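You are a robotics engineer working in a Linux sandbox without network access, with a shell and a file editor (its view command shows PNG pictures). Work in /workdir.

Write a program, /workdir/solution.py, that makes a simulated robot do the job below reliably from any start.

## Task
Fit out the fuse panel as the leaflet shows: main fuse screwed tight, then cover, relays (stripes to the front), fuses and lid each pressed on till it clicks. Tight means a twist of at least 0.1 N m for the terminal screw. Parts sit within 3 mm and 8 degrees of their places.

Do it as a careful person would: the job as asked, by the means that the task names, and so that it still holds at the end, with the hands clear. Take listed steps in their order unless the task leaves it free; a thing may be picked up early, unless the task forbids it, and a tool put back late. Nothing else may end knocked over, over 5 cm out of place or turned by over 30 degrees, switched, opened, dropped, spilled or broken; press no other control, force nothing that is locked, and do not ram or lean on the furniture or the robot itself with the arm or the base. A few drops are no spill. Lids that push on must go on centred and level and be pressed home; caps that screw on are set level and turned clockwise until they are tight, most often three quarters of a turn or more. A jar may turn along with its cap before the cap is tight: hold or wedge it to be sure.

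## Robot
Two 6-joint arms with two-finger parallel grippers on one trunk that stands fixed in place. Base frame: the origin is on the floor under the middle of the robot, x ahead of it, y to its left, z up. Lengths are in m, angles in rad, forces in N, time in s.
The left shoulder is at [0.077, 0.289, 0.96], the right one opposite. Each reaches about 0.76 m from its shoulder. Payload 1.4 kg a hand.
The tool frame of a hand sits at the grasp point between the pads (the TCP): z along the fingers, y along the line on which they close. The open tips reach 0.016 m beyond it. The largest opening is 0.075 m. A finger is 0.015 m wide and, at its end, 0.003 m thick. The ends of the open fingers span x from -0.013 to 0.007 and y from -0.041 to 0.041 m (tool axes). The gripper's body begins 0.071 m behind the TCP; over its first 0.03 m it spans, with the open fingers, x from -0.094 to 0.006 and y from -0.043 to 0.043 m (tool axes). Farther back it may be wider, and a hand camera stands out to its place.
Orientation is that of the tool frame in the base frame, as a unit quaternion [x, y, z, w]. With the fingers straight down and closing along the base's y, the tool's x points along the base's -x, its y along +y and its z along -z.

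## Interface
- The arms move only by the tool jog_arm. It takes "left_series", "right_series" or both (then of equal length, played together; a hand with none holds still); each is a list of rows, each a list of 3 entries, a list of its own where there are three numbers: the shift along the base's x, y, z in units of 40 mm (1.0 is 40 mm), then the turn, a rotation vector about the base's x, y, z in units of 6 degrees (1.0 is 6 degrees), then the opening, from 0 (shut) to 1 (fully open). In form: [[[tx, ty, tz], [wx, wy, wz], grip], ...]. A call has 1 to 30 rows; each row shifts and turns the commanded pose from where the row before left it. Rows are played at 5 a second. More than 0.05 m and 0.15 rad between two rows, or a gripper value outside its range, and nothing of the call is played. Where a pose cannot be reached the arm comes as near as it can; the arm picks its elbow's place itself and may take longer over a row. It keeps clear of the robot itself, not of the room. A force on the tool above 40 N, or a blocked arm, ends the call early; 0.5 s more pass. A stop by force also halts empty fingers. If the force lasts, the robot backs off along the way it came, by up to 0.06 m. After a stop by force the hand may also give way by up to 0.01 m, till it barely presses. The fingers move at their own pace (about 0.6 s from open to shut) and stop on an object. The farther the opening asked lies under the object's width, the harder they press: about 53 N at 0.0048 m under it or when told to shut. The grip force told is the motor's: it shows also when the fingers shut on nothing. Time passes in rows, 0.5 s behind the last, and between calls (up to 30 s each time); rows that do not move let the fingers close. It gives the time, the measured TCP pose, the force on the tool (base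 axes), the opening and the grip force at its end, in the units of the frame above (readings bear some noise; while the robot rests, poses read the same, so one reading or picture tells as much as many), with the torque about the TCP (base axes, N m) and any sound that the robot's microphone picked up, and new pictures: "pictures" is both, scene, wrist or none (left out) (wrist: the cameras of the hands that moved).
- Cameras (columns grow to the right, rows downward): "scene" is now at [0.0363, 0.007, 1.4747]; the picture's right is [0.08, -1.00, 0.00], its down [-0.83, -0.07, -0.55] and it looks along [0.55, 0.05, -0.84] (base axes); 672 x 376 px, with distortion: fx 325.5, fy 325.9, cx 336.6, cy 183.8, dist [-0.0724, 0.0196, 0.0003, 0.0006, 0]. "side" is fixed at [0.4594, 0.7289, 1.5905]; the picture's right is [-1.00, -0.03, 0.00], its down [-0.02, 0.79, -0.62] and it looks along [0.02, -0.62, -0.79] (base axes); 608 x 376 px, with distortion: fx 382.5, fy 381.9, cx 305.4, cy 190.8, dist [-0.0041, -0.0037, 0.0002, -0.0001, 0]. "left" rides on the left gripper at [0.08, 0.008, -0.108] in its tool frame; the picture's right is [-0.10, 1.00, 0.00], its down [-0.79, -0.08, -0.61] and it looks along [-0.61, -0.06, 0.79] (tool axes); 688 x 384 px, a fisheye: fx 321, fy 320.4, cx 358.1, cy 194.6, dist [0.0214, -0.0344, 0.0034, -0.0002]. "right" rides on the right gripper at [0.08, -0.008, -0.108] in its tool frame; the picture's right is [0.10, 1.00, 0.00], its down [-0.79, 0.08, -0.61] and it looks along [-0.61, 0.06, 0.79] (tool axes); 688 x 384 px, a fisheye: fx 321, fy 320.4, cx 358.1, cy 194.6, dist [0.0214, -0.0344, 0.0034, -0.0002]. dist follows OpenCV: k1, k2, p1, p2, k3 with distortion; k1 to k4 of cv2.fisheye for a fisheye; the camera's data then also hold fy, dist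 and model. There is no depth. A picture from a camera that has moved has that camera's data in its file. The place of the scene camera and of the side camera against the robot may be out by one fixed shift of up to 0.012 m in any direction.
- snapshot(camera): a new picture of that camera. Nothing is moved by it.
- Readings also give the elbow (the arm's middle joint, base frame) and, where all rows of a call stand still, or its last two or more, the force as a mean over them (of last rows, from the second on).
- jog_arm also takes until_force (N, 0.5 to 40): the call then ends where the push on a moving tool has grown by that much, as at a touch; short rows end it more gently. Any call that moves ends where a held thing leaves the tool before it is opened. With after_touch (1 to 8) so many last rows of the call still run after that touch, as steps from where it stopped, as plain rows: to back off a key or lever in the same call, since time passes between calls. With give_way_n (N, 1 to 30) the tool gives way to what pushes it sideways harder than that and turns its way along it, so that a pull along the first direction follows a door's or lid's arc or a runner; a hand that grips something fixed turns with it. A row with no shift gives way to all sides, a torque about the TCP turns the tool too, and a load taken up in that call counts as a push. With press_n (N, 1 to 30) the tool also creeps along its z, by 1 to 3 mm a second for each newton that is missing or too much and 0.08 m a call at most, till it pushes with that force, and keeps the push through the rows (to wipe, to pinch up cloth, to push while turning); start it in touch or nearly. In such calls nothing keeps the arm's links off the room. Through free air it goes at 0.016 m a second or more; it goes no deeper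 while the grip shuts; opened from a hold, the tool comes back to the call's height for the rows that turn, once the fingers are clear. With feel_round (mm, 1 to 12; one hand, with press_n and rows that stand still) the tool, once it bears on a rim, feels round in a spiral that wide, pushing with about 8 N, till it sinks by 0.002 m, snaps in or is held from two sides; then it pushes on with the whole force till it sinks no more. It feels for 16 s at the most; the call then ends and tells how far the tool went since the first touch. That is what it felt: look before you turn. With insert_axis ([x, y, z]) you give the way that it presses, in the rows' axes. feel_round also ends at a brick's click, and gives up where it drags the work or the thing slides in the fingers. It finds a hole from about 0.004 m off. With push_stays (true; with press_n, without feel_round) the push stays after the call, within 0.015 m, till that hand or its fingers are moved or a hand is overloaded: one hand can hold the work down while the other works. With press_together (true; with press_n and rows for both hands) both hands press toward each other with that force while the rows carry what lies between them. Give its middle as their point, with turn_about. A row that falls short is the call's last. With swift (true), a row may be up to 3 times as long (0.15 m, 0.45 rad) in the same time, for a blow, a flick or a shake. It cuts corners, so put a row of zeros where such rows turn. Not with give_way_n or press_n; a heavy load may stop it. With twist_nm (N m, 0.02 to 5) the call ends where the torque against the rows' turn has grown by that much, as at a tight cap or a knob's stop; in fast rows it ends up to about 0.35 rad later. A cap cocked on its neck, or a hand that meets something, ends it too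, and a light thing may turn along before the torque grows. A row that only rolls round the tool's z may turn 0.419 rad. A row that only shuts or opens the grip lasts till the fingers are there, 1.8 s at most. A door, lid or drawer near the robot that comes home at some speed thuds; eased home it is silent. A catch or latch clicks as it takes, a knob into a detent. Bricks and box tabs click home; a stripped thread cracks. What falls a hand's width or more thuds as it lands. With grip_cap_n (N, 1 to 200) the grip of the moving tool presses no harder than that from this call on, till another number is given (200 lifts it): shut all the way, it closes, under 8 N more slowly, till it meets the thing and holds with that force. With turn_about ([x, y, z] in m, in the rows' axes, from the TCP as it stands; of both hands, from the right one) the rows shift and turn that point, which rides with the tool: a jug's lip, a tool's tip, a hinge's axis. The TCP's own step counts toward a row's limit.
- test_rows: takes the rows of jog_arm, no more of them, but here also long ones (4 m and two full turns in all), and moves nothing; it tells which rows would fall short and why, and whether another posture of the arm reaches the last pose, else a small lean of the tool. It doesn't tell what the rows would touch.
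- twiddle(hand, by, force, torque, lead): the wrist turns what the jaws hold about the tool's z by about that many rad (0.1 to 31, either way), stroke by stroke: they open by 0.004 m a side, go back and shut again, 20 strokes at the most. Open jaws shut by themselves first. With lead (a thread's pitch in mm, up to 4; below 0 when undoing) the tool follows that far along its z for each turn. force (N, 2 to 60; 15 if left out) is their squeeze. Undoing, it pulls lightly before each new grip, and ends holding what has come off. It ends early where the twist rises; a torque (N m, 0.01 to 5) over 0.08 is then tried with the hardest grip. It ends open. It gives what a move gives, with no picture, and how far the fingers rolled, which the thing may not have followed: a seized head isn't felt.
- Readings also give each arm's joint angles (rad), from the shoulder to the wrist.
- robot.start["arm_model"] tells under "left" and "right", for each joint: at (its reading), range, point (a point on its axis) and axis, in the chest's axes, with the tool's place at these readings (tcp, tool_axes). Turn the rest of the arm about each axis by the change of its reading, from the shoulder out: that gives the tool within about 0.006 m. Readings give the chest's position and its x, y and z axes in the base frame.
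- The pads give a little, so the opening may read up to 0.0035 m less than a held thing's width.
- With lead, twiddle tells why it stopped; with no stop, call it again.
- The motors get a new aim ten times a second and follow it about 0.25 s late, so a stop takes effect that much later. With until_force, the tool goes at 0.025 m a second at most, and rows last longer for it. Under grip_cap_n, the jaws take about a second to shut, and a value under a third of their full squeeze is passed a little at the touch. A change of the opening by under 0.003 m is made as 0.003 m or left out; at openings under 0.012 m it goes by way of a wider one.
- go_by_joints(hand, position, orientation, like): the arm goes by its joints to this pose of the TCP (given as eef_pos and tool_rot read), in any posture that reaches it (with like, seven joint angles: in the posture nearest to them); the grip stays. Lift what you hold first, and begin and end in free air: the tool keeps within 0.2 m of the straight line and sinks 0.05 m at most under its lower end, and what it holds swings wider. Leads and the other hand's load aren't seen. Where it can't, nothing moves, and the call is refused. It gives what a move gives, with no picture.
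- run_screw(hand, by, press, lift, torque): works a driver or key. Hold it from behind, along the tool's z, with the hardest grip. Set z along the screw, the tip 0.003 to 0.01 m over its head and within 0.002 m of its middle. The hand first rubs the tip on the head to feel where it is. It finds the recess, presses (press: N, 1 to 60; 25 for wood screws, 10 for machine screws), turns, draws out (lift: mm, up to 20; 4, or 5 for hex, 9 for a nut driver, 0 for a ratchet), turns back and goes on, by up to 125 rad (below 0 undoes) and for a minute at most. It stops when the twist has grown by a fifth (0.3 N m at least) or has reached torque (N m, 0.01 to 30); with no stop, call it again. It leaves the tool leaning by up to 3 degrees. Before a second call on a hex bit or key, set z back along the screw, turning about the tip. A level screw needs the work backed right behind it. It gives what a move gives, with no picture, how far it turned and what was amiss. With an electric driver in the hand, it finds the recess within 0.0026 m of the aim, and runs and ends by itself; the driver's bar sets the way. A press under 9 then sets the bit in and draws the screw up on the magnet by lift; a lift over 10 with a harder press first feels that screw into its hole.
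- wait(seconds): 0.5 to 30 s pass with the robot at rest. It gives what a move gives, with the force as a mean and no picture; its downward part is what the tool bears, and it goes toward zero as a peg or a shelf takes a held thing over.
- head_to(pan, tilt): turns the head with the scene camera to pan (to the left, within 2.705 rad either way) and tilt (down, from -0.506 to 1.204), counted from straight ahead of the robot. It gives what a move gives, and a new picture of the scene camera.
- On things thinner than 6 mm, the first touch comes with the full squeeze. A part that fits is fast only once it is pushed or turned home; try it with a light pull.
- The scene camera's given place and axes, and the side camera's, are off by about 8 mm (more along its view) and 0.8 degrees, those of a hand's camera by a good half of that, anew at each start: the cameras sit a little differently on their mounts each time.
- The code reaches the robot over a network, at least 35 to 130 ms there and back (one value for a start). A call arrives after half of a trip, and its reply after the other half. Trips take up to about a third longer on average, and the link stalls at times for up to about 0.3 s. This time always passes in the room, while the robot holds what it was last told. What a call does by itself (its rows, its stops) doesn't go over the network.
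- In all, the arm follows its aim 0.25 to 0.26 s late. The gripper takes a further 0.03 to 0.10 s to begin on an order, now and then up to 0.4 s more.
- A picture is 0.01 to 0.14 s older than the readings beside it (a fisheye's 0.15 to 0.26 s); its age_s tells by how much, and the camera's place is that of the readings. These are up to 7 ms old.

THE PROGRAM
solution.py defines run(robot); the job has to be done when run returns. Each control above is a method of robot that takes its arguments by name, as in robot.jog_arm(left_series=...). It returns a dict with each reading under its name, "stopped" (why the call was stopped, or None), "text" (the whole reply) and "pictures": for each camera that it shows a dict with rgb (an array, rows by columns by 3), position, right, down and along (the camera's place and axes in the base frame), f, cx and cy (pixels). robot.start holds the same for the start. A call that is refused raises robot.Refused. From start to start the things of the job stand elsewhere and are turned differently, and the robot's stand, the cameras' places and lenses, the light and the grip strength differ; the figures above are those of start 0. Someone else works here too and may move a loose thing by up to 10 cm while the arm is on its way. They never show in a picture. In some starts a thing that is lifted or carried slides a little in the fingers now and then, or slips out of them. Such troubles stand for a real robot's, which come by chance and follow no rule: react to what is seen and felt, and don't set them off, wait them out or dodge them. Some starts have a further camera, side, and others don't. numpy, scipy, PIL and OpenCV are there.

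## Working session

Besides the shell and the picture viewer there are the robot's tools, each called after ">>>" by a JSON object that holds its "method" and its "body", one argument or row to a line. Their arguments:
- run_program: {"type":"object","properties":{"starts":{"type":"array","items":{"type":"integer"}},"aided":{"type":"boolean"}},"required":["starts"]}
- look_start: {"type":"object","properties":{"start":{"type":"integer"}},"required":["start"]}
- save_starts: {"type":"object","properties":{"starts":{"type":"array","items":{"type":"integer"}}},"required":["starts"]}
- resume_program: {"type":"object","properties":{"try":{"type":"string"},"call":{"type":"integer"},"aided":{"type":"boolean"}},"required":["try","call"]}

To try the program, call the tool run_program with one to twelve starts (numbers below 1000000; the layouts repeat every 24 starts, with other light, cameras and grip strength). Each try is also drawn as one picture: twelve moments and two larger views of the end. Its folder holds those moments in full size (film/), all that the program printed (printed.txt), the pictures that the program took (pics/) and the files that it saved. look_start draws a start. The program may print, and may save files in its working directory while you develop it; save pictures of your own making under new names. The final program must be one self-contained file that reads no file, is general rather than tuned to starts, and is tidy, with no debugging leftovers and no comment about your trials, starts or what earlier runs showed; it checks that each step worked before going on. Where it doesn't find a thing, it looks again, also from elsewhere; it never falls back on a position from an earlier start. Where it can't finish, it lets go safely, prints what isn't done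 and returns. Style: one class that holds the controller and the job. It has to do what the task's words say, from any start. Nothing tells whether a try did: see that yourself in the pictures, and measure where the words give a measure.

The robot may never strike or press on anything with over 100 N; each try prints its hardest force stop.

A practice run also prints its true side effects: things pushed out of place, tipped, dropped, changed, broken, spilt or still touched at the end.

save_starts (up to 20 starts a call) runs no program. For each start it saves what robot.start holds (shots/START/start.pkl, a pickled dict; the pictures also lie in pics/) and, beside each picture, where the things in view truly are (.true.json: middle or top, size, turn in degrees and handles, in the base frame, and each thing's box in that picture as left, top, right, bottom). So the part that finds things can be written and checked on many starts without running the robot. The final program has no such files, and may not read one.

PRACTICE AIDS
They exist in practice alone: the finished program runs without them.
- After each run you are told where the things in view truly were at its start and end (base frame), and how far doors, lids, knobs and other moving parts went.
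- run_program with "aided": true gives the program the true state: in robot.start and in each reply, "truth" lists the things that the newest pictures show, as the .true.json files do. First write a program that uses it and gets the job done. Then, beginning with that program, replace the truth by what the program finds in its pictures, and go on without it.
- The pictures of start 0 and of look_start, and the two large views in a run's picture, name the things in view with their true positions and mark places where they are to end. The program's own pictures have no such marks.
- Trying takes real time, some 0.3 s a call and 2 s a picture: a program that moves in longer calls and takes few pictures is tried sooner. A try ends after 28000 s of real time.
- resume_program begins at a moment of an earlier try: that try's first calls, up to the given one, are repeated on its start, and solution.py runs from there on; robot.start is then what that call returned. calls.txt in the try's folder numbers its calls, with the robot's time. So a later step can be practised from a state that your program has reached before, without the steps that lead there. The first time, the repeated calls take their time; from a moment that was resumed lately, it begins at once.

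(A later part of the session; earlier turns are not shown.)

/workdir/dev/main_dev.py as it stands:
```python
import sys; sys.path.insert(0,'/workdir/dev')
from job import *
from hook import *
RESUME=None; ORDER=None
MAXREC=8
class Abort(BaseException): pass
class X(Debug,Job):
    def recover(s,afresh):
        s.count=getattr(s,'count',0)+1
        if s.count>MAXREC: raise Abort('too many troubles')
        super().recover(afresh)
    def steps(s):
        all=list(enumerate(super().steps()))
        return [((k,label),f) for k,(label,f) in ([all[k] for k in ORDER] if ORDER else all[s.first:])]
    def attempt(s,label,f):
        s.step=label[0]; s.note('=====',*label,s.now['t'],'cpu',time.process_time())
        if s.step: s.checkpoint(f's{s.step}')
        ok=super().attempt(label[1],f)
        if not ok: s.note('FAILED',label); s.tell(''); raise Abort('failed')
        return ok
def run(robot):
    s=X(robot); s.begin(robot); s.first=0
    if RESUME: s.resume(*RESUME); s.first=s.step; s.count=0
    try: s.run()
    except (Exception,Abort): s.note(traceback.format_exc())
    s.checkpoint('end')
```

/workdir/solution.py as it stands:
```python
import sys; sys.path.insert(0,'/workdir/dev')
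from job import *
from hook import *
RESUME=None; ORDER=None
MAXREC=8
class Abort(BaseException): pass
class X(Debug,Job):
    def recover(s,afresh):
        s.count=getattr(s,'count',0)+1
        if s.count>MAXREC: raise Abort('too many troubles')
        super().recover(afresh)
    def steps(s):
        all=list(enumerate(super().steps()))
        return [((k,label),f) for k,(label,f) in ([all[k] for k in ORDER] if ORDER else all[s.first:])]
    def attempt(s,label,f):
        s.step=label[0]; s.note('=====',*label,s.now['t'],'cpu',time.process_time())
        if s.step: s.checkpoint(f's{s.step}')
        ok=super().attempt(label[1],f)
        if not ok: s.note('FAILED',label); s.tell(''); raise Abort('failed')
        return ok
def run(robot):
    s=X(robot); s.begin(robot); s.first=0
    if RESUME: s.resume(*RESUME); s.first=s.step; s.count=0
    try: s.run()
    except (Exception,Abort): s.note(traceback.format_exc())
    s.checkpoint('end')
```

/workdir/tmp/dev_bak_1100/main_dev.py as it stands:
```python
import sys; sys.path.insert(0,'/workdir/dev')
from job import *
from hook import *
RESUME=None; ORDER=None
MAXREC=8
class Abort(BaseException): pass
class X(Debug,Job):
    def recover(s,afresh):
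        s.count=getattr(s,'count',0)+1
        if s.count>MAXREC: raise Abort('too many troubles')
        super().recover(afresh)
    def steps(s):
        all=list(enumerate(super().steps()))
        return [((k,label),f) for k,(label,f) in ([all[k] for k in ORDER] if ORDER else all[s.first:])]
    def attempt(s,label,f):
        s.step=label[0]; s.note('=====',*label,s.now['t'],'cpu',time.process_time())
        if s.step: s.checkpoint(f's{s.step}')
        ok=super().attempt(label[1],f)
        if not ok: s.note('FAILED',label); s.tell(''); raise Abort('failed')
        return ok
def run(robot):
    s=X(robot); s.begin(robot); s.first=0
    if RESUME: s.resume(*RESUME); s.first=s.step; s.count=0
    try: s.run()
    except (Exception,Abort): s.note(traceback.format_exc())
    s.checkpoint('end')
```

```bash
cd /workdir && cat dev/ctl.py dev/hook.py
```

```text
from models import *

CAMERA_MOUNT = {"right": frame((0.0800, -0.0077, -0.1070), turn((-0.534, -0.484, 1.4157))),
                "left": frame((0.0800, 0.0078, -0.1060), turn((-0.496, -0.547, 1.6020)))}
JITTER = spread(0.8, 0.17)
FUSE_RACK = (("orange", "green", "orange", "yellow"), ("yellow", "blue", "green", "red"))
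RELAY_RACK = (("white", "blue"), ("white", "brown"))


class Trouble(Exception):
    pass


class Base:
    def __init__(self, robot):
        self.robot = robot
        self.now = robot.start
        self.grip = {hand: 1.0 for hand in SIDE}
        self.aim = {hand: self.reading(hand) for hand in SIDE}
        self.sag = {hand: np.zeros(6) for hand in SIDE}
        self.errors = {hand: ARM_GUESS.copy() for hand in SIDE}
        self.doubt = {hand: np.diag(ARM_DOUBT ** 2) for hand in SIDE}
        self.local = {hand: np.eye(4) for hand in SIDE}
        self.mount = dict(CAMERA_MOUNT)
        self.clicked = False
        self.learnt = set()
        self.things = {}
        self.add("panel", panel_model(), at=flat(z=PLATE))
        for name, part in (("fuse rack", rack_model(159.3)), ("relay rack", rack_model(119.6)), ("tray", tray_model()),
                           ("cover", cover_model()), ("lid", lid_model()), ("stand", stand_model()),
                           ("leaflet", leaflet_model())):
            self.add(name, part, at=flat(z=TABLE))
        self.add("driver", driver_model(), "stand", flat(0, 0, 6.5 * MM))
        self.add("main fuse", main_fuse_model(), "tray", flat(0, 0, 20 * MM))
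        for k, x in enumerate((22, -22)):
            self.add(f"screw {k}", screw_model(), "tray", flat(x * MM, -58 * MM, 23.5 * MM))
        for r, row in enumerate(FUSE_RACK):
            for c, colour in enumerate(row):
                self.add(f"fuse {r}{c}", fuse_model(colour), "fuse rack", flat(0.024 - 0.048 * r, 0.054 - 0.036 * c, 0.026))
        for r, row in enumerate(RELAY_RACK):
            for c, colour in enumerate(row):
                self.add(f"relay {r}{c}", relay_model(colour), "relay rack", flat(0.026 - 0.052 * r, 0.03 - 0.06 * c, 0.026, c * (2 * r - 1) * np.pi / 2))

    def note(self, *words):
        pass

    # ------------------------------------------------------------ what is where
    def add(self, name, part, on=None, at=None):
        self.things[name] = SimpleNamespace(name=name, model=part, on=on, at=at, surveyed=None, found=False, fast=False, lost=False,
                                            slid=False, home=None, goal=None, tilt=None)

    def pose(self, name):
        if name is None or name in SIDE:
            return np.eye(4) if name is None else self.tool(name)
        return self.pose(self.things[name].on) @ self.things[name].at

    def root(self, name):
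        on = self.things[name].on
        return name if on is None or on in SIDE else self.root(on)

    def attach(self, name, on, pose=None):
        thing = self.things[name]
        thing.on, thing.at = on, inverse(self.pose(on)) @ (self.pose(name) if pose is None else pose)

    def assembly(self, name, without=()):
        return joined((np.eye(4), self.things[name].model), *[(thing.at, self.assembly(thing.name, without))
                      for thing in self.things.values() if thing.on == name and thing.name not in without])

    def held(self, hand):
        return next((thing for thing in self.things.values() if thing.on == hand), None)

    def obstacles(self, without=()):
        return [(self.pose(name) @ inner, corners) for name, thing in self.things.items()
                if thing.on not in SIDE and name not in without for inner, corners in thing.model.bulk]

    # ------------------------------------------------------------ the arms
    def reading(self, hand):
        return frame(self.now[f"{hand}_eef_pos"], Rotation.from_quat(self.now[f"{hand}_tool_rot"]).as_matrix())

    def opening(self, hand):
        return self.now[f"{hand}_opening"]

    def tool(self, hand):
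        return self.local[hand] @ true_tool(hand, self.reading(hand), self.errors[hand])

    def as_read(self, hand, goal, rounds=3):
        """What the arm reads when its tool is truly at goal."""
        goal = read = inverse(self.local[hand]) @ goal
        for _ in range(rounds):
            read = nudged(read, gap(true_tool(hand, read, self.errors[hand]), goal))
        return read

    def play(self, hand, poses, still=0, look=False, **options):
        """Takes the hand's aim through poses (as read), one a row where a row can go that far."""
        path, pace = [self.aim[hand]], 3 if options.get("swift") else 1
        for pose in poses:
            path += straight(path[-1], pose, 0.048 * pace, 0.145 * pace)
        steps = [gap(a, b) for a, b in zip(path, path[1:])]
        if look and steps and np.linalg.norm(steps[-1][:3]) > 6 * MM:
            # A sudden stop leaves the arm swinging, the more so the farther it reaches.
            steps[-1:] = 0.7 * steps[-1], 0.3 * steps[-1]
            still = max(still, 1 + (np.linalg.norm(path[-1][:3, 3] - arm_base(hand)) > 0.66))
        steps += [np.zeros(6)] * max(still, look)
        rows = [[(step[:3] / 0.04).tolist(), (step[3:] / (6 * DEG)).tolist(), self.grip[hand]] for step in steps]
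        self.aim[hand] = path[-1]
        while rows:
            batch, rows = rows[:30], rows[30:]
            pictures = {"pictures": "wrist"} if look and not rows else {}
            self.now = self.robot.jog_arm(**{f"{hand}_series": batch}, **options, **pictures)
            self.clicked |= "snap" in self.now["text"] or "click" in self.now["text"]
            if self.now["stopped"]:
                self.aim[hand] = nudged(self.reading(hand), self.sag[hand])
                self.check_grip(hand)
                break
        return self.now["stopped"]

    def trim(self, hand, share):
        """Takes up a share of the gap that sag and friction leave between the aim and the arm."""
        change = share * gap(self.aim[hand], self.reading(hand))
        self.aim[hand], self.sag[hand] = nudged(self.aim[hand], change), self.sag[hand] + change

    def set_opening(self, hand, opening):
        self.grip[hand] = float(opening / FULL_OPENING)
        self.play(hand, [], 1)

    def move(self, hand, goal, step=0.02, trim=0.6, **options):
        self.trim(hand, trim)
        return self.play(hand, straight(self.aim[hand], self.as_read(hand, goal), step), **options)

    def miss(self, hand, goal, point=(0, 0, 0.016)):
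        return gap(self.tool(hand) @ frame(point), goal @ frame(point))

    def clearance(self, hand, tools, opening, boxes, load=None):
        points, room = hand_points(opening)
        if load is not None:
            extra = carry(load.at, box_points(load.model))
            points, room = np.vstack([points, extra]), np.r_[room, np.zeros(len(extra))]
        return min((distances(carry(tool, points), boxes) - room).min() for tool in tools)

    def travel(self, hand, goal, look=False):
        """Goes to goal over the top of whatever is in the way."""
        self.trim(hand, 0.7)
        start, end, boxes = self.aim[hand], self.as_read(hand, goal), self.obstacles()
        best = None
        for lift in (0, 0.015, 0.03, 0.05, 0.075, 0.1, 0.13):
            height = min(start[2, 3], end[2, 3]) + lift
            up, down = (raised(pose, max(height - pose[2, 3], 0)) for pose in (start, end))
            across = swept(hand, up, down)
            truly = [true_tool(hand, pose, self.errors[hand]) for pose in across]
            tools = [pose for a, b in zip(truly, truly[1:]) for pose in straight(a, b, 0.012)] or truly
            room = self.clearance(hand, tools, max(self.opening(hand), self.grip[hand] * FULL_OPENING), boxes, self.held(hand))
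            if best is None or room > best[0]:
                best = room, (straight(start, up) if height > start[2, 3] else []) + across + (straight(down, end) if height > end[2, 3] else [])
            if room > 0.02:
                break
        self.note("travel room", best[0] / MM, "lift", lift)
        if best[0] < -3 * MM or joint_margin(hand, end) < -0.15:
            raise Trouble(f"the {hand} arm has no free way to its goal")
        path = [start]
        for pose in best[1]:
            path += straight(path[-1], arm_chain(hand, within_limits(hand, pose))[0], 0.045, 0.14)
        if self.play(hand, path[1:], look=look):
            if self.held(hand):
                self.play(hand, [], 3)
            raise Trouble(f"the {hand} arm was stopped on its way: {self.now['stopped']}")

    def park(self, hand):
        goal = leaning((0.25, -0.47 * SIDE[hand], 0.97))
        if np.linalg.norm(gap(self.tool(hand), goal)[:3]) > 0.05:
            self.travel(hand, goal)

    # ------------------------------------------------------------ seeing
    def wrist_view(self, hand):
        if hand not in (self.now.get("pictures") or ()):
            self.play(hand, [], look=True)
        view = make_view(self.now["pictures"][hand])
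        view.hand, view.read, view.opening = hand, self.reading(hand), self.opening(hand)
        self.aim_view(view, self.tool(hand))
        hulls = hand_hulls(view.opening)
        view.shade = np.zeros(view.rgb.shape[:2], np.float32)
        for hull in hulls:
            self.shade(view, carry(self.tool(hand), hull))
        return view

    def aim_view(self, view, tool):
        view.pose = tool @ self.mount[view.hand]
        view.blockers = [hull_solid(carry(tool, hull), 0.8 * MM) for hull in hand_hulls(view.opening)]

    def shade(self, view, points):
        middles = (points[:, None] + points[None]).reshape(-1, 3) / 2
        cv2.fillConvexPoly(view.shade, cv2.convexHull(np.round(project(view, middles)).astype(np.int32)), 1.0)

    def find_mount(self, hand):
        """Finds where the hand's camera truly sits, from the outline of the fingers in its pictures."""
        tool, doubt, found = np.eye(4), spread(6, 0.5), 0
        for opening in (0.075, 0.04, 0.02, 0.06, 0.03):
            self.grip[hand] = opening / FULL_OPENING
            self.play(hand, [], 2, look=True)
            view = self.wrist_view(hand)
            view.pose, view.blockers = CAMERA_MOUNT[hand], []
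            shifts = [(0, 0, 0)] if found else [(0, 0, 0), *(np.vstack([np.eye(3), -np.eye(3)]) * 7 * MM)]
            fits = [fit_edges(view, finger_model(view.opening), tool, doubt, start=frame(shift) @ tool,
                              reaches=(4, 3, 2, 2) if found else (14, 10, 7, 5, 3, 2, 2)) for shift in shifts]
            fit = max(fits, key=lambda fit: fit.match)
            self.note("mount", hand, fit.match, gap(np.eye(4), fit.pose) / MM)
            if fit.match > 0.65:
                tool, doubt, found = fit.pose, np.linalg.inv(np.linalg.inv(doubt) + fit.information), found + 1
            if found == 2:
                self.mount[hand] = inverse(tool) @ CAMERA_MOUNT[hand]
                return
        raise Trouble(f"the {hand} camera does not show the fingers")

    def survey(self):
        """Finds roughly, with the scene camera, the things that stand on the table."""
        for hand in SIDE:
            self.park(hand)
        self.now = self.robot.head_to(pan=0.0, tilt=0.95)
        view = make_view(self.now["pictures"]["scene"])
        view.shade = np.zeros(view.rgb.shape[:2], np.float32)
        for name in ("panel", "leaflet", "stand", "fuse rack", "relay rack", "tray", "cover", "lid"):
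            thing, part = self.things[name], self.assembly(name)
            if thing.on is None and (thing.surveyed is None or name not in ("panel", "leaflet")):
                yaws = np.arange(-30, 31, 2) if name in ("panel", "leaflet") else np.arange(-90, 90, 6)
                around, span = flat(0.58, 0, thing.at[2, 3]), np.array([0.33, 0.56])
                if thing.surveyed is not None:
                    around, span, yaws = thing.at, 0.14, yaw_of(thing.at) / DEG + np.arange(-48, 49, 6)
                pose, score = search(view, part, around, span, yaws * DEG, 3 * MM)
                self.note("survey", name, pose[:2, 3], yaw_of(pose) / DEG, score)
                if thing.surveyed is None or np.linalg.norm(gap(thing.surveyed, pose)[:2]) > 0.008:
                    thing.at, thing.surveyed, thing.found = pose, pose, False
            for inner, corners in part.bulk:
                self.shade(view, carry(self.pose(name) @ inner, np.array(np.meshgrid(*corners.T)).reshape(3, -1).T))

    def blockers(self, without):
        return [planes for name, thing in self.things.items() if name not in without and self.root(name) not in without
                and name not in ("leaflet",) for planes in solids_of(thing.model, self.pose(name), -0.5 * MM)]

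    def locate(self, view, name, without=(), span=0.02, learn=True, within=np.inf):
        """Fits a thing that stands on the table to a hand's picture, and learns from it how the arm errs."""
        hand, thing, part = view.hand, self.things[name], self.assembly(name, without)
        errors, before = self.errors[hand], self.local[hand]
        self.local[hand] = np.eye(4)
        tool = true_tool(hand, view.read, errors)
        self.aim_view(view, tool)
        slopes = np.array([gap(tool, true_tool(hand, view.read, errors + 1e-6 * row)) / 1e-6 for row in np.eye(len(errors))]).T
        blockers = self.blockers([name]) + [planes for other in without for planes in solids_of(self.things[other].model, self.pose(other), -1 * MM)]

        def starts():
            yield thing.at, NARROW
            yield thing.at, WIDE
            yaws = yaw_of(thing.at) + (np.arange(-6, 7, 2) if name == "panel" else np.arange(-45, 46, 5)) * DEG
            for height in (0, -0.012, 0.012) if name == "panel" else (0,):
                found = search(view, self.assembly(name), raised(thing.at, height), span, yaws, 2 * MM)[0]
                yield found, WIDE
            for x, y in ((5, 0), (-5, 0), (0, 5), (0, -5)) if name != "panel" else ():
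                yield flat(x * MM, y * MM) @ found, NARROW

        best = None
        for start, reaches in starts():
            prior = thing.at if name == "panel" else start
            over = lever(tool[:3, 3], prior[:3, 3])
            doubt = over @ (slopes @ self.doubt[hand] @ slopes.T + JITTER) @ over.T
            if name != "panel":
                doubt += spread(np.array([6, 6, 0.2]), np.array([0.1, 0.1, 4]))
            fit = fit_edges(view, part, prior, doubt, blockers, start, reaches)
            if best is None or merit(fit) > merit(best[0]):
                best = fit, prior, over, doubt
            if fit.match > (0.62 if span < 0.04 else 0.75) and fit.count > 60:
                break
        fit, prior, over, doubt = best
        self.note("locate", name, fit.match, fit.count, gap(thing.at, fit.pose)[:3] / MM, gap(thing.at, fit.pose)[3:] / DEG)
        self.shown(view, part, fit.pose, blockers)
        shift = np.linalg.norm(carry(fit.pose @ inverse(thing.at), tool[:3, 3]) - tool[:3, 3])
        self.note("   shift", shift / MM)
        enough = 0.36 if shift < 3 * MM and fit.count > 80 else 0.52 if name == "panel" and shift > 5 * MM else 0.44
        if fit.match < enough or fit.count < 30 or shift > within:
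            self.local[hand] = before
            self.aim_view(view, self.tool(hand))
            return False
        gain = learn * self.doubt[hand] @ (over @ slopes).T @ np.linalg.inv(doubt)
        self.errors[hand] = errors - gain @ gap(prior, fit.pose)
        self.doubt[hand] = self.doubt[hand] - gain @ (doubt - np.linalg.inv(np.linalg.inv(doubt) + fit.information)) @ gain.T
        seen = true_tool(hand, view.read, self.errors[hand]) @ inverse(tool) @ fit.pose
        if name != "panel":
            thing.at = flat(seen[0, 3], seen[1, 3], thing.at[2, 3], yaw_of(seen))
        self.local[hand] = thing.at @ inverse(seen)
        self.aim_view(view, self.tool(hand))
        return True

    def shown(self, view, part, pose, blockers=()):
        pass

    def reachable(self, hand, goal):
        return joint_margin(hand, self.as_read(hand, goal, 1))

    def learn_arm(self, hand):
        """Looks at the panel from a few sides."""
        panel, side, learnt = self.pose("panel"), SIDE[hand], 0
        for x, y, z, heading, tilt in ((-30, 20, 140, 10, 10), (-10, 40, 90, 45, 25), (-10, 60, 70, -25, 30), (0, 20, 60, 20, 45),
                                       (-60, 0, 170, 0, 15), (-40, 80, 110, 30, 20), (-20, 0, 100, 0, 30)):
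            place = carry(panel, np.array([x, -side * y, z]) * MM)
            goal = next((pose for pose in (leaning(place, side * heading * DEG, (tilt + more) * DEG) for more in range(0, 40, 5))
                         if self.reachable(hand, pose) > 0.1), None)
            if goal is None:
                continue
            self.travel(hand, goal, look=True)
            learnt += self.locate(self.wrist_view(hand), "panel", self.loose_on("panel"), 0.05 if learnt < 2 else 0.02)
            if learnt == 4:
                self.learnt.add(hand)
                self.things["panel"].found = True
                return
        raise Trouble(f"the {hand} camera does not find the panel")
import sys, os, pickle, time, traceback
from viz import *
from job import kind
np.set_printoptions(linewidth=220,suppress=True,precision=2,floatmode='fixed')
class Spy:
    def __init__(s,robot,owner): s._r=robot; s.start=robot.start; s.Refused=robot.Refused; s.n=0; s.owner=owner
    def __getattr__(s,k):
        f=getattr(s._r,k)
        def g(**kw):
            r=f(**kw)
            if k!='test_rows': s.n+=1
            s.owner.called(k,kw,r); return r
        return g
def fmt(w):
    if isinstance(w,(float,np.floating)): return f'{w:.2f}' if abs(w)>=0.1 or w==0 else f'{w:.4f}'
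    return str(w)
class Debug:
    verbose=True
    def begin(s,robot):
        s.robot=Spy(robot,s); s.views=0; s.truth={}; s.tag=''; s.t0=time.time()
    def note(s,*w):
        with open('dbg.txt','a') as f: print(f'[{s.robot.n}]',*[fmt(x) for x in w],file=f)
    def called(s,k,kw,r):
        extra=[l for l in r['text'].split('\n') if not l.startswith(('left_','right_','chest','head','t:','truth')) and 'joints allow' not in l and l.strip()]
        if extra or r.get('stopped'): s.note('   <<',k,r.get('t'),r.get('stopped') or '',' | '.join(extra)[:400])
        for t in r.get('truth') or []: s.truth[(t['name'],)]=t
        s.last_truth=r.get('truth') or getattr(s,'last_truth',[])
        with open('replies.pkl','ab') as f: pickle.dump((s.robot.n,k,kw,{a:b for a,b in r.items() if a!='pictures'}),f)
    def wrist_view(s,hand):
        v=super().wrist_view(hand); v.n=s.robot.n
        os.makedirs('v',exist_ok=True)
        pic=dict(s.now['pictures'][hand]); 
        pickle.dump((hand,dict(s.now,pictures={hand:pic}),s.state()),open(f'v/{v.n:04d}.pkl','wb'))
        return v
    def shown(s,view,part,pose,blockers=()):
        if not hasattr(view,'im'): view.im=up(view,2,1.15)
        if len(part.marks): draw(view.im,view,part,pose,2,blockers=blockers)
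        os.makedirs('v',exist_ok=True)
        cv2.imwrite(f'v/{getattr(view,"n",s.robot.n):04d}.jpg',(view.im[::-1,::-1] if view.fisheye else view.im)[:,:,::-1],[1,88])
    def state(s):
        d={k:v for k,v in s.__dict__.items() if k not in('robot','now','things','t0')}
        d['things']={k:{a:b for a,b in t.__dict__.items() if a!='model'} for k,t in s.things.items()}
        return d
    def restore(s,d):
        d=dict(d); T=d.pop('things'); s.__dict__.update(d)
        for k,t in T.items():
            if k=='screwdriver': k='stand'; t=dict(t,name=k)
            s.things[k].__dict__.update(t)
    def checkpoint(s,name):
        pickle.dump((s.robot.n,s.state()),open(f'ck_{name}.pkl','wb')); s.note('CHECKPOINT',name,'call',s.robot.n,'t',s.now['t'],'real',time.time()-s.t0)
    def resume(s,run,name):
        n,d=pickle.load(open(f'/workdir/runs/{run}/ck_{name}.pkl','rb')); d.pop('truth',None); s.restore(d); s.robot.n=n
    def tell(s,*names):
        for t in s.last_truth:
            if any(n in t['name'] for n in names): s.note('   truth',t['name'],t['centre'],'yaw',t['yaw'],'tilt',t['tilt'],t['foot_top_z'])
    def force(s,hand,label=''):
        r=s.now; T=inverse(s.pose('panel'))@s.tool(hand)
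        s.note(label,'t',r['t'],'tip',carry(T,[0,0,0.016])*1e3,'F',np.array(r.get(hand+'_mean force',r[hand+'_contact_force'])),'M',np.array(r[hand+'_ft_torque']),'open',r[hand+'_opening']*1e3,r[hand+'_finger_force'])
    def screw_truth(s): return [(t['yaw'],t['foot_top_z'][1]) for t in s.last_truth if 'terminal screw' in t['name'] and t['centre'][2]>0.775]
    def held_truth(s,hand):
        th=s.held(hand); P=s.pose(th.name); c=carry(P,[0,0,(kind(th.name).top+kind(th.name).foot)/2]); w=th.name.split()[0]
        T=[t for t in s.last_truth if w in t['name'] and (w!='fuse' or t['name'].endswith(' fuse'))]
        if not T: return ''
        t=min(T,key=lambda t:np.linalg.norm(t['centre']-c)); return ('truth-est',np.array(t['centre'])*1e3-c*1e3,'tilt',t['tilt'],'est',round(np.arccos(min(P[2,2],1))/DEG,1))
```

```bash
cd /workdir && sed -i 's/^MAXREC=8/MAXREC=5/' dev/main_dev.py && cp dev/main_dev.py solution.py && cat brief.sh tight.sh last.sh && python -c "import sys; sys.path.insert(0,'dev'); import job"
```

```text
#!/bin/bash
# brief.sh [run-glob] : short form of dbg.txt
d=$(ls -d /workdir/runs/${1:-}* | tail -1); echo $d
grep -E "=====|TROUBLE|FAILED|MOVED|SLID|peck|pick|<<|Error|File|strokes|turned" $d/dbg.txt | cut -c1-${2:-170}
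#!/bin/bash
d=$(ls -d /workdir/runs/${1:-}* | tail -1); python3 - $d <<'P'
import sys,re
out=[];prev=None
for l in open(sys.argv[1]+'/dbg.txt'):
    if re.search(r'=====.*(tight|driver)|TROUBLE|SLID|FELT|Error|File|strokes|lifted|\] twist',l): out.append('\n'+l.strip()[:150]+'\n')
    m=re.search(r'hover (\d+) \[(.*?)\] tilt \S+ (.*)',l)
    if m:
        T=eval(m[3]); e=[float(x) for x in m[2].split()]
        if prev and len(prev)==len(T): d=max(((a[0]-b[0]+5)%360-5 for a,b in zip(prev,T))); 
        else: d=0
        prev=T; out.append(f'{d:.0f}°' + ('!' if max(map(abs,e))>2 else '')+' ')
    m=re.search(r'\] rise (\S+)',l)
    if m: out.append(f'r{float(m[1]):.1f} ')
    m=re.search(r'turned (\S+) twist (\S+) (\S+)',l)
    if m: out.append(f'h{float(m[3]):.1f}| ')
print(''.join(out).replace('\n\n','\n'))
P
#!/bin/bash
d=$(ls -d /workdir/runs/* | tail -1); echo $d; cat $d/dbg.txt
```

>>> {"method": "run_program", "body": {
  "starts": [27]
}}

```text
start 27: the program ran to its end; ended at 102 s after 37 calls; force stops 0; side effects: none; picture: runs/052_start27/film.png
truly, at the start (base frame, m): main fuse middle [0.572, -0.172, 0.761], turned -133.0 degrees; green fuse middle [0.446, 0.337, 0.771], turned -103.0 degrees; yellow fuse middle [0.407, 0.383, 0.771], turned -103.0 degrees; red fuse middle [0.383, 0.278, 0.771], turned -103.0 degrees; orange fuse middle [0.438, 0.302, 0.771], turned -103.0 degrees; blue fuse middle [0.399, 0.348, 0.771], turned -103.0 degrees; orange fuse middle [0.454, 0.373, 0.771], turned -103.0 degrees; yellow fuse middle [0.43, 0.267, 0.771], turned -103.0 degrees; green fuse middle [0.391, 0.313, 0.771], turned -103.0 degrees; blue relay middle [0.42, -0.234, 0.773], turned -168.0 degrees; white relay middle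 [0.356, -0.186, 0.773], turned -78.0 degrees; white relay middle [0.407, -0.175, 0.773], turned -78.0 degrees; brown relay middle [0.369, -0.245, 0.773], turned 12.0 degrees; terminal screw middle [0.512, -0.226, 0.76], turned -122.0 degrees; terminal screw middle [0.549, -0.249, 0.76], turned -122.0 degrees; terminal cover middle [0.64, -0.38, 0.755], turned -180.0 degrees
truly, at the end (base frame, m): main fuse middle [0.572, -0.172, 0.761], turned -133.0 degrees; green fuse middle [0.446, 0.337, 0.771], turned -103.0 degrees; yellow fuse middle [0.407, 0.383, 0.771], turned -103.0 degrees; red fuse middle [0.383, 0.278, 0.771], turned -103.0 degrees; orange fuse middle [0.438, 0.302, 0.771], turned -103.0 degrees; blue fuse middle [0.399, 0.348, 0.771], turned -103.0 degrees; orange fuse middle [0.454, 0.373, 0.771], turned -103.0 degrees; yellow fuse middle [0.43, 0.267, 0.771], turned -103.0 degrees; green fuse middle [0.391, 0.313, 0.771], turned -103.0 degrees; blue relay middle [0.42, -0.234, 0.773], turned -168.0 degrees; white relay middle [0.356, -0.186, 0.773], turned -78.0 degrees; white relay middle [0.407, -0.175, 0.773], turned -78.0 degrees; brown relay middle [0.369, -0.245, 0.773], turned 12.0 degrees; terminal screw middle [0.512, -0.226, 0.76], turned -122.0 degrees; terminal screw middle [0.549, -0.249, 0.76], turned -122.0 degrees; terminal cover middle [0.64, -0.38, 0.755], turned -180.0 degrees
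laying the main fuse: the tray is not where it was seen
laying the main fuse: the tray is not where it was seen
laying the main fuse: the tray is not where it was seen
laying the main fuse: the tray is not where it was seen
laying the main fuse: the tray is not where it was seen
```

```bash
cd /workdir && cat runs/052_start27/dbg.txt | cut -c1-170 | head -70; ls runs/052_start27/v runs/052_start27/pics | head -80
```

```text
[0] ===== 0 finding the parts 0.00 cpu 0.68
[0] travel room 81.17 lift 0
[2] survey panel [0.51 0.00] -2.00 0.60
[2] survey leaflet [ 0.71 -0.08] -4.00 0.99
[2] survey stand [ 0.48 -0.37] -84.00 0.84
[2] survey fuse rack [0.42 0.32] -12.00 0.58
[2] survey relay rack [ 0.38 -0.22] 12.00 0.76
[2] survey tray [ 0.56 -0.19] -36.00 0.59
[2] survey cover [ 0.63 -0.40] -90.00 0.79
[2] survey lid [0.59 0.34] -6.00 0.87
[3] mount right 0.98 [ 7.37 -2.66 -7.84  0.88 -1.79  3.53]
[4] mount right 0.99 [ 7.39 -2.54 -7.91  3.32 -2.69  7.05]
[5] mount left 0.98 [-4.33 -4.23 -1.83  7.01 -4.86 -5.96]
[6] mount left 0.96 [-4.33 -4.31 -1.77  5.58 -5.84 -8.46]
[6] ===== 1 laying the main fuse 11.10 cpu 3.43
[6] CHECKPOINT s1 call 6 t 11.10 real 22.94
[6] travel room 106.21 lift 0
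[7] locate panel 0.86 397 [-0.63  0.40 -9.18] [-0.33  3.12 -2.25]
[7]    shift 10.04
[7] travel room 72.27 lift 0
[8] locate panel 0.86 267 [-1.20  1.68  0.09] [-0.02  0.61  0.01]
[8]    shift 1.75
[8] travel room 40.65 lift 0
[9] locate panel 0.84 343 [2.68 1.74 1.28] [ 0.48 -0.30  0.17]
[9]    shift 2.81
[9] travel room 39.62 lift 0
[10] locate panel 0.64 260 [-2.86  1.63  0.93] [0.15 0.20 0.10]
[10]    shift 3.13
[10] travel room 33.79 lift 0
[11] locate tray 0.34 46 [ 4.30 10.30  0.16] [ 0.00 -0.02 -0.06]
[11]    shift 11.16
[11] travel room 91.06 lift 0
[12] locate tray 0.42 33 [-5.12 -6.30 -0.59] [-0.04  0.02 -3.77]
[12]    shift 7.35
[12] travel room 68.82 lift 0
[13] locate tray 0.24 32 [-2.29  2.15 -0.07] [-0.01 -0.00  0.82]
[13]    shift 2.99
[13] TROUBLE laying the main fuse the tray is not where it was seen 
[14] travel room 70.94 lift 0
[16] survey stand [ 0.48 -0.37] -84.00 0.83
[16] survey fuse rack [0.42 0.32] -12.00 0.58
[16] survey relay rack [ 0.38 -0.22] 12.00 0.76
[16] survey tray [ 0.56 -0.19] -36.00 0.59
[16] survey cover [ 0.63 -0.40] -90.00 0.78
[16] survey lid [0.59 0.34] -6.00 0.87
[16] travel room 50.79 lift 0
[17] locate tray 0.39 50 [ 3.77  9.60 -0.15] [0.01 0.01 0.78]
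[17]    shift 10.11
[17] travel room 90.54 lift 0
[18] locate tray 0.38 32 [0.49 3.52 0.57] [ 0.00 -0.03  1.33]
[18]    shift 3.24
[18] travel room 68.82 lift 0
[19] locate tray 0.23 33 [-3.67  1.64 -0.11] [ 0.01 -0.01  4.61]
[19]    shift 3.43
[19] TROUBLE laying the main fuse the tray is not where it was seen 
[20] travel room 71.93 lift 0
[22] survey stand [ 0.48 -0.37] -84.00 0.84
[22] survey fuse rack [0.42 0.32] -12.00 0.58
[22] survey relay rack [ 0.38 -0.22] 12.00 0.76
[22] survey tray [ 0.56 -0.19] -36.00 0.59
[22] survey cover [ 0.63 -0.40] -90.00 0.78
[22] survey lid [0.59 0.34] -6.00 0.87
[22] travel room 50.24 lift 0
[23] locate tray 0.31 43 [0.44 3.08 0.01] [-0.00  0.01 -0.33]
[23]    shift 3.22
[23] travel room 90.79 lift 0
[24] locate tray 0.42 33 [-7.05 -6.54 -0.30] [-0.03  0.01 -2.90]
[24]    shift 9.08
[24] travel room 68.82 lift 0
[25] locate tray 0.29 41 [-4.88 -2.69  0.21] [-0.01 -0.03 -4.74]
runs/052_start27/pics:
000_left.json
000_left.png
000_right.json
000_right.png
000_scene.json
000_scene.png
000_side.json
000_side.png
002_scene.json
002_scene.png
003_right.json
003_right.png
004_right.json
004_right.png
005_left.json
005_left.png
007_left.json
007_left.png
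008_right.json
008_right.png
010_right.json
010_right.png
011_right.json
011_right.png
013_right.json
013_right.png
014_right.json
014_right.png
016_right.json
016_right.png
017_right.json
017_right.png
021_scene.json
021_scene.png
022_right.json
022_right.png
024_right.json
024_right.png
025_right.json
025_right.png
029_scene.json
029_scene.png
030_right.json
030_right.png
032_right.json
032_right.png
033_right.json
033_right.png
037_scene.json
037_scene.png
038_right.json
038_right.png
040_right.json
040_right.png
041_right.json
041_right.png
045_scene.json
045_scene.png
046_right.json
046_right.png
048_right.json
048_right.png
049_right.json
049_right.png

runs/052_start27/v:
0003.pkl
0004.pkl
0005.pkl
0006.pkl
0007.jpg
0007.pkl
0008.jpg
0008.pkl
0009.jpg
0009.pkl
0010.jpg
0010.pkl
0011.jpg
```

View /workdir/runs/052_start27/film.png

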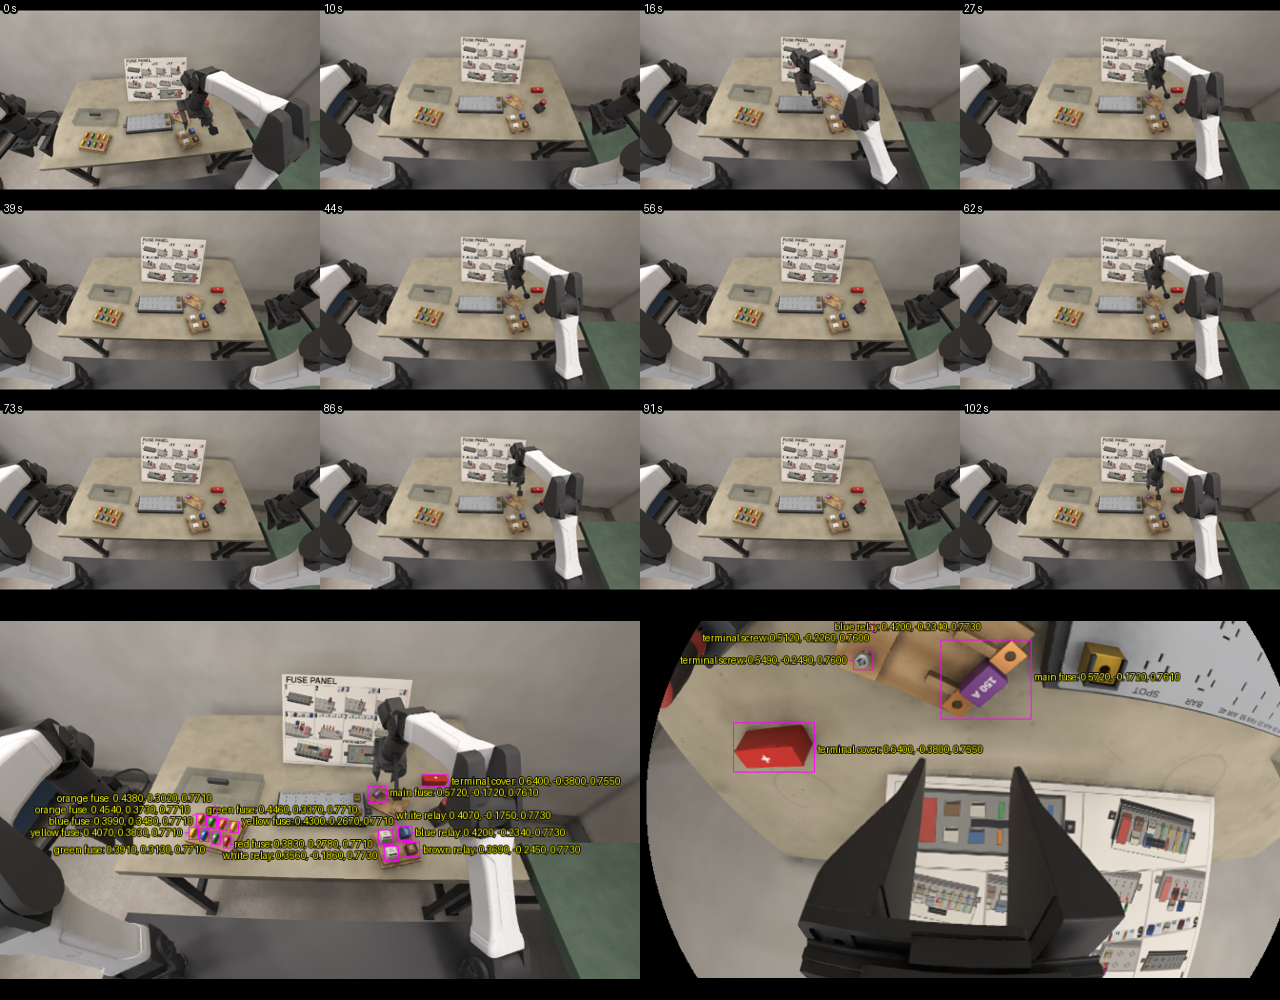

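```bash
cd /workdir && python tmp/crop.py 052_start27 11 12 13 17 --cols 2 --k 0.55 ; cat tmp/crop.py tmp/off.py; cat dev/models.py
```

```text
import sys,cv2,numpy as np,glob
# usage: crop.py run n1 n2 ... [--box x0,y0,x1,y1] [--cols k] [--k zoom]
a=sys.argv[1:]; opt={'--box':'400,130,960,560','--cols':'2','--k':'1'}
for k in list(opt):
    if k in a: i=a.index(k); opt[k]=a[i+1]; del a[i:i+2]
run=glob.glob(f'/workdir/runs/{a[0]}*')[0]; x0,y0,x1,y1=map(int,opt['--box'].split(',')); c=int(opt['--cols']); k=float(opt['--k'])
ims=[]
for n in a[1:]:
    im=cv2.imread(f'{run}/v/{int(n):04d}.jpg')[y0:y1,x0:x1].copy(); im=cv2.resize(im,None,fx=k,fy=k,interpolation=cv2.INTER_AREA if k<1 else cv2.INTER_CUBIC); cv2.putText(im,n,(4,16),0,0.5,(0,255,255),1,cv2.LINE_AA); ims.append(im)
while len(ims)%c: ims.append(ims[0]*0)
cv2.imwrite('/workdir/tmp/a.png',np.vstack([np.hstack(ims[i:i+c]) for i in range(0,len(ims),c)]))
import sys,glob; sys.path.insert(0,'/workdir/dev')
from job import *
from hook import *
import types
class X(Debug,Job):
    def note(s,*w):
        if s.verbose: print(*[fmt(x) for x in w])
    def shown(s,*a,**k): pass
def load(run,n,cls=X):
    d=glob.glob(f'/workdir/runs/{run}*')[0]
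    hand,now,state=pickle.load(open(f'{d}/v/{n:04d}.pkl','rb'))
    s=cls(types.SimpleNamespace(start=now)); s.restore(state); s.now=now
    s.play=lambda *a,**k: None
    v=super(Debug,s).wrist_view(hand)
    return s,v
from core import *


# ---------------------------------------------------------------- the things of the job (sizes in mm)
PLATE = TABLE + 30 * MM


def panel_model():
    marks = [patch_marks(box((x + dx - 4.1, x + dx + 4.1), (y - 0.9, y + 0.9), 0))
             for y in (112, 81, 50, 19) for x in (24, -24) for dx in (8.2, -8.2)]
    marks += [patch_marks(box((x + dx - a, x + dx + a), (y + dy - b, y + dy + b), 0))
              for y in (-24, -70) for x in (24, -24)
              for dx, dy, a, b in ((7.9, 0, 0.9, 3.3), (-8, 0, 3.3, 0.9), (0, 8.4, 3.3, 0.9), (0, -8.4, 3.3, 0.9))]
    posts = [box(x, (-123.8, -102.1), (0, 14.3)) for x in ((15.9, 36.8), (-36.8, -15.9))]
    for side in (1, -1):
        rim = np.array([(side * x, y, 17.1) for x, y in ((16, -123.8), (36.9, -123.8), (36.9, -102.1), (16, -102.1))]) * MM
        marks += [line_marks(start, end) for start, end in zip(rim, rim[1:])]
    rims = [box(sorted(side * np.array(x)), y, (14.4, 17)) for side in (1, -1) for x, y in
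            (((15.9, 36.8), (-123.8, -121.4)), ((15.9, 36.8), (-104.5, -102.1)), ((34.4, 36.8), (-123.8, -102.1)))]
    spots = painted("grey", box(100, (-98, 132), 0), (4, 9, 1), 2) + painted("dark", box(115, 279, (-9, -9)), (2, 9, 1))
    spots += painted("dark", box(90, 279, (-9, -9)), (4, 2, 1))
    spots += [spot for post in posts for spot in painted("yellow", post, (2, 2, 2), 0.5, 4 * MM)]
    return model([box(117.4, 281.2, (-28.1, -8.4)), *posts], marks + [patch_marks(box(104, 268, 0), -1)],
                 [box(104, 268, (-8.4, 0)), *rims], spots)


def rack_model(length):
    top = box(99.5, length - 10, (12, 25.6))
    return model([box(109.8, length, (2.3, 12)), top],
                 spots=painted("wood", top, (2, 6, 1), 1, 2 * MM) + painted("wood", top, (5, 2, 1), 1, 2 * MM))


def fuse_model(colour):
    return model([box(27.2, 7.6, (0.2, 18.4)), box(28.8, 8.7, (18.4, 21.3))], plain=[box(24.4, 1, (-12.5, 0))],
                 spots=painted(colour, box(27.2, 7.6, (1, 21.8)), (3, 2, 2), 0.5))


def relay_model(colour):
    body = box(27.5, 27.5, (1.3, 25.5))
    return model([body], [patch_marks(box((-11.8, -7.4), 23.2, (26, 26)))], [box(22, 18, (-11, 1.3))],
                 painted(colour, box((-6, 13), 26, (26, 26)), (3, 3, 1)))


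def main_fuse_model():
    body = box(27.8, 18.6, (-3.8, 10.5))
    return model([body, box((13.9, 34), 16.2, (0, 1)), box((-34, -13.9), 16.2, (0, 1))],
                 [ring_marks(x, 0, 1, 3.3, 0) for x in (25.5, -25.5)], spots=painted("purple", body, (4, 3, 2), 2))


def tray_model():
    board = box((-46.2, 42.8), (-81.2, 28), (2.9, 12.2))
    rests = [box(x, 27.3, (12.2, 19.2)) for x in ((15.9, 24.1), (-24.1, -15.9))]
    return model([board, box((-39.8, 40.7), (-71.8, -44), (12.2, 18.3)), *rests],
                 spots=painted("wood", board, (2, 6, 1), 1, 2 * MM) + painted("wood", board, (5, 2, 1), 1, 2 * MM))


def screw_model():
    return model(plain=[box(9, 9, (0, 4.5)), box(5, 5, (-11.5, 0))])


def cover_model():
    body = box(81, 28.8, (0, 29.3))
    return model([body], spots=painted("red", body, (6, 3, 2)))


def lid_model():
    handle = box(12.3, 69.4, (46.3, 63.9))
    spots = painted("slate", box(12.3, 69.4, (60, 60)), (2, 6, 1), 2) + painted("tint", box(0, 110, (60, 60)), (1, 2, 1))
    spots += painted("tint", box(90, 240, (46, 46)), (4, 6, 1)) + painted("table", box(170, 330, (25, 25)), (2, 5, 1))
    return model([handle], [box_marks(box(111, 275, (0, 46.3)))], spots=spots, shell=[box(111, 275, (0, 46.3))])


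def stand_model():
    return model([box(49.3, 49.3, (-1.6, 38.9))], [ring_marks(0, 0, 40, 4.5, count=16)], spots=painted("dark", box(36, 36, (5, 36)), (3, 3, 2)))


def driver_model():
    handle = round_marks(((43, 23), (45.5, 26.5), (48, 26.5), (51.3, 23.4), (55, 23.9), (59, 26.7), (63.8, 30.1), (68.6, 31.2),
                          (74.4, 31.8), (86.5, 32.2), (89, 30.7), (91.8, 24.6), (94.5, 12)), 2.7)
    shaft = round_marks(((1.5, 3.4), (4, 5.9), (40, 5.9)), 2)
    seams = [np.c_[ring[:, :3], ring[:, 9:], np.tile((0, 0, -1), (len(ring), 1))] for ring in (handle[29], shaft[9, ::4])]
    cores = [box(24, 24, (63, 91)), box(30, 13, (66, 89)), box(13, 30, (66, 89)), box(18, 18, (43, 63)), box(4.1, 4.1, (4, 43))]
    return model(marks=seams, plain=cores, shell=[box(32, 32, (43, 95)), box(2, 2, (0, 4))],
                 contour=np.vstack([*handle, *shaft])[:, :9], spots=painted("red", box(16, 16, (92, 92)), (3, 3, 1), 2))


def leaflet_model():
    sheet = joined((frame(rotation=turn((0, 22 * DEG, 0))), model(plain=[box((0, 60), 440, (0, 340))])))
    sheet.spots = painted("white", box((5, 5), 410, 0), (1, 12, 1)) + painted("table", box((-12, -12), 410, 0), (1, 12, 1))
    sheet.spots += painted("white", box((20, 70), 415, 0), (3, 2, 1), 0.5) + painted("table", box((0, 50), 480, 0), (3, 2, 1), 0.5)
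    return sheet
```

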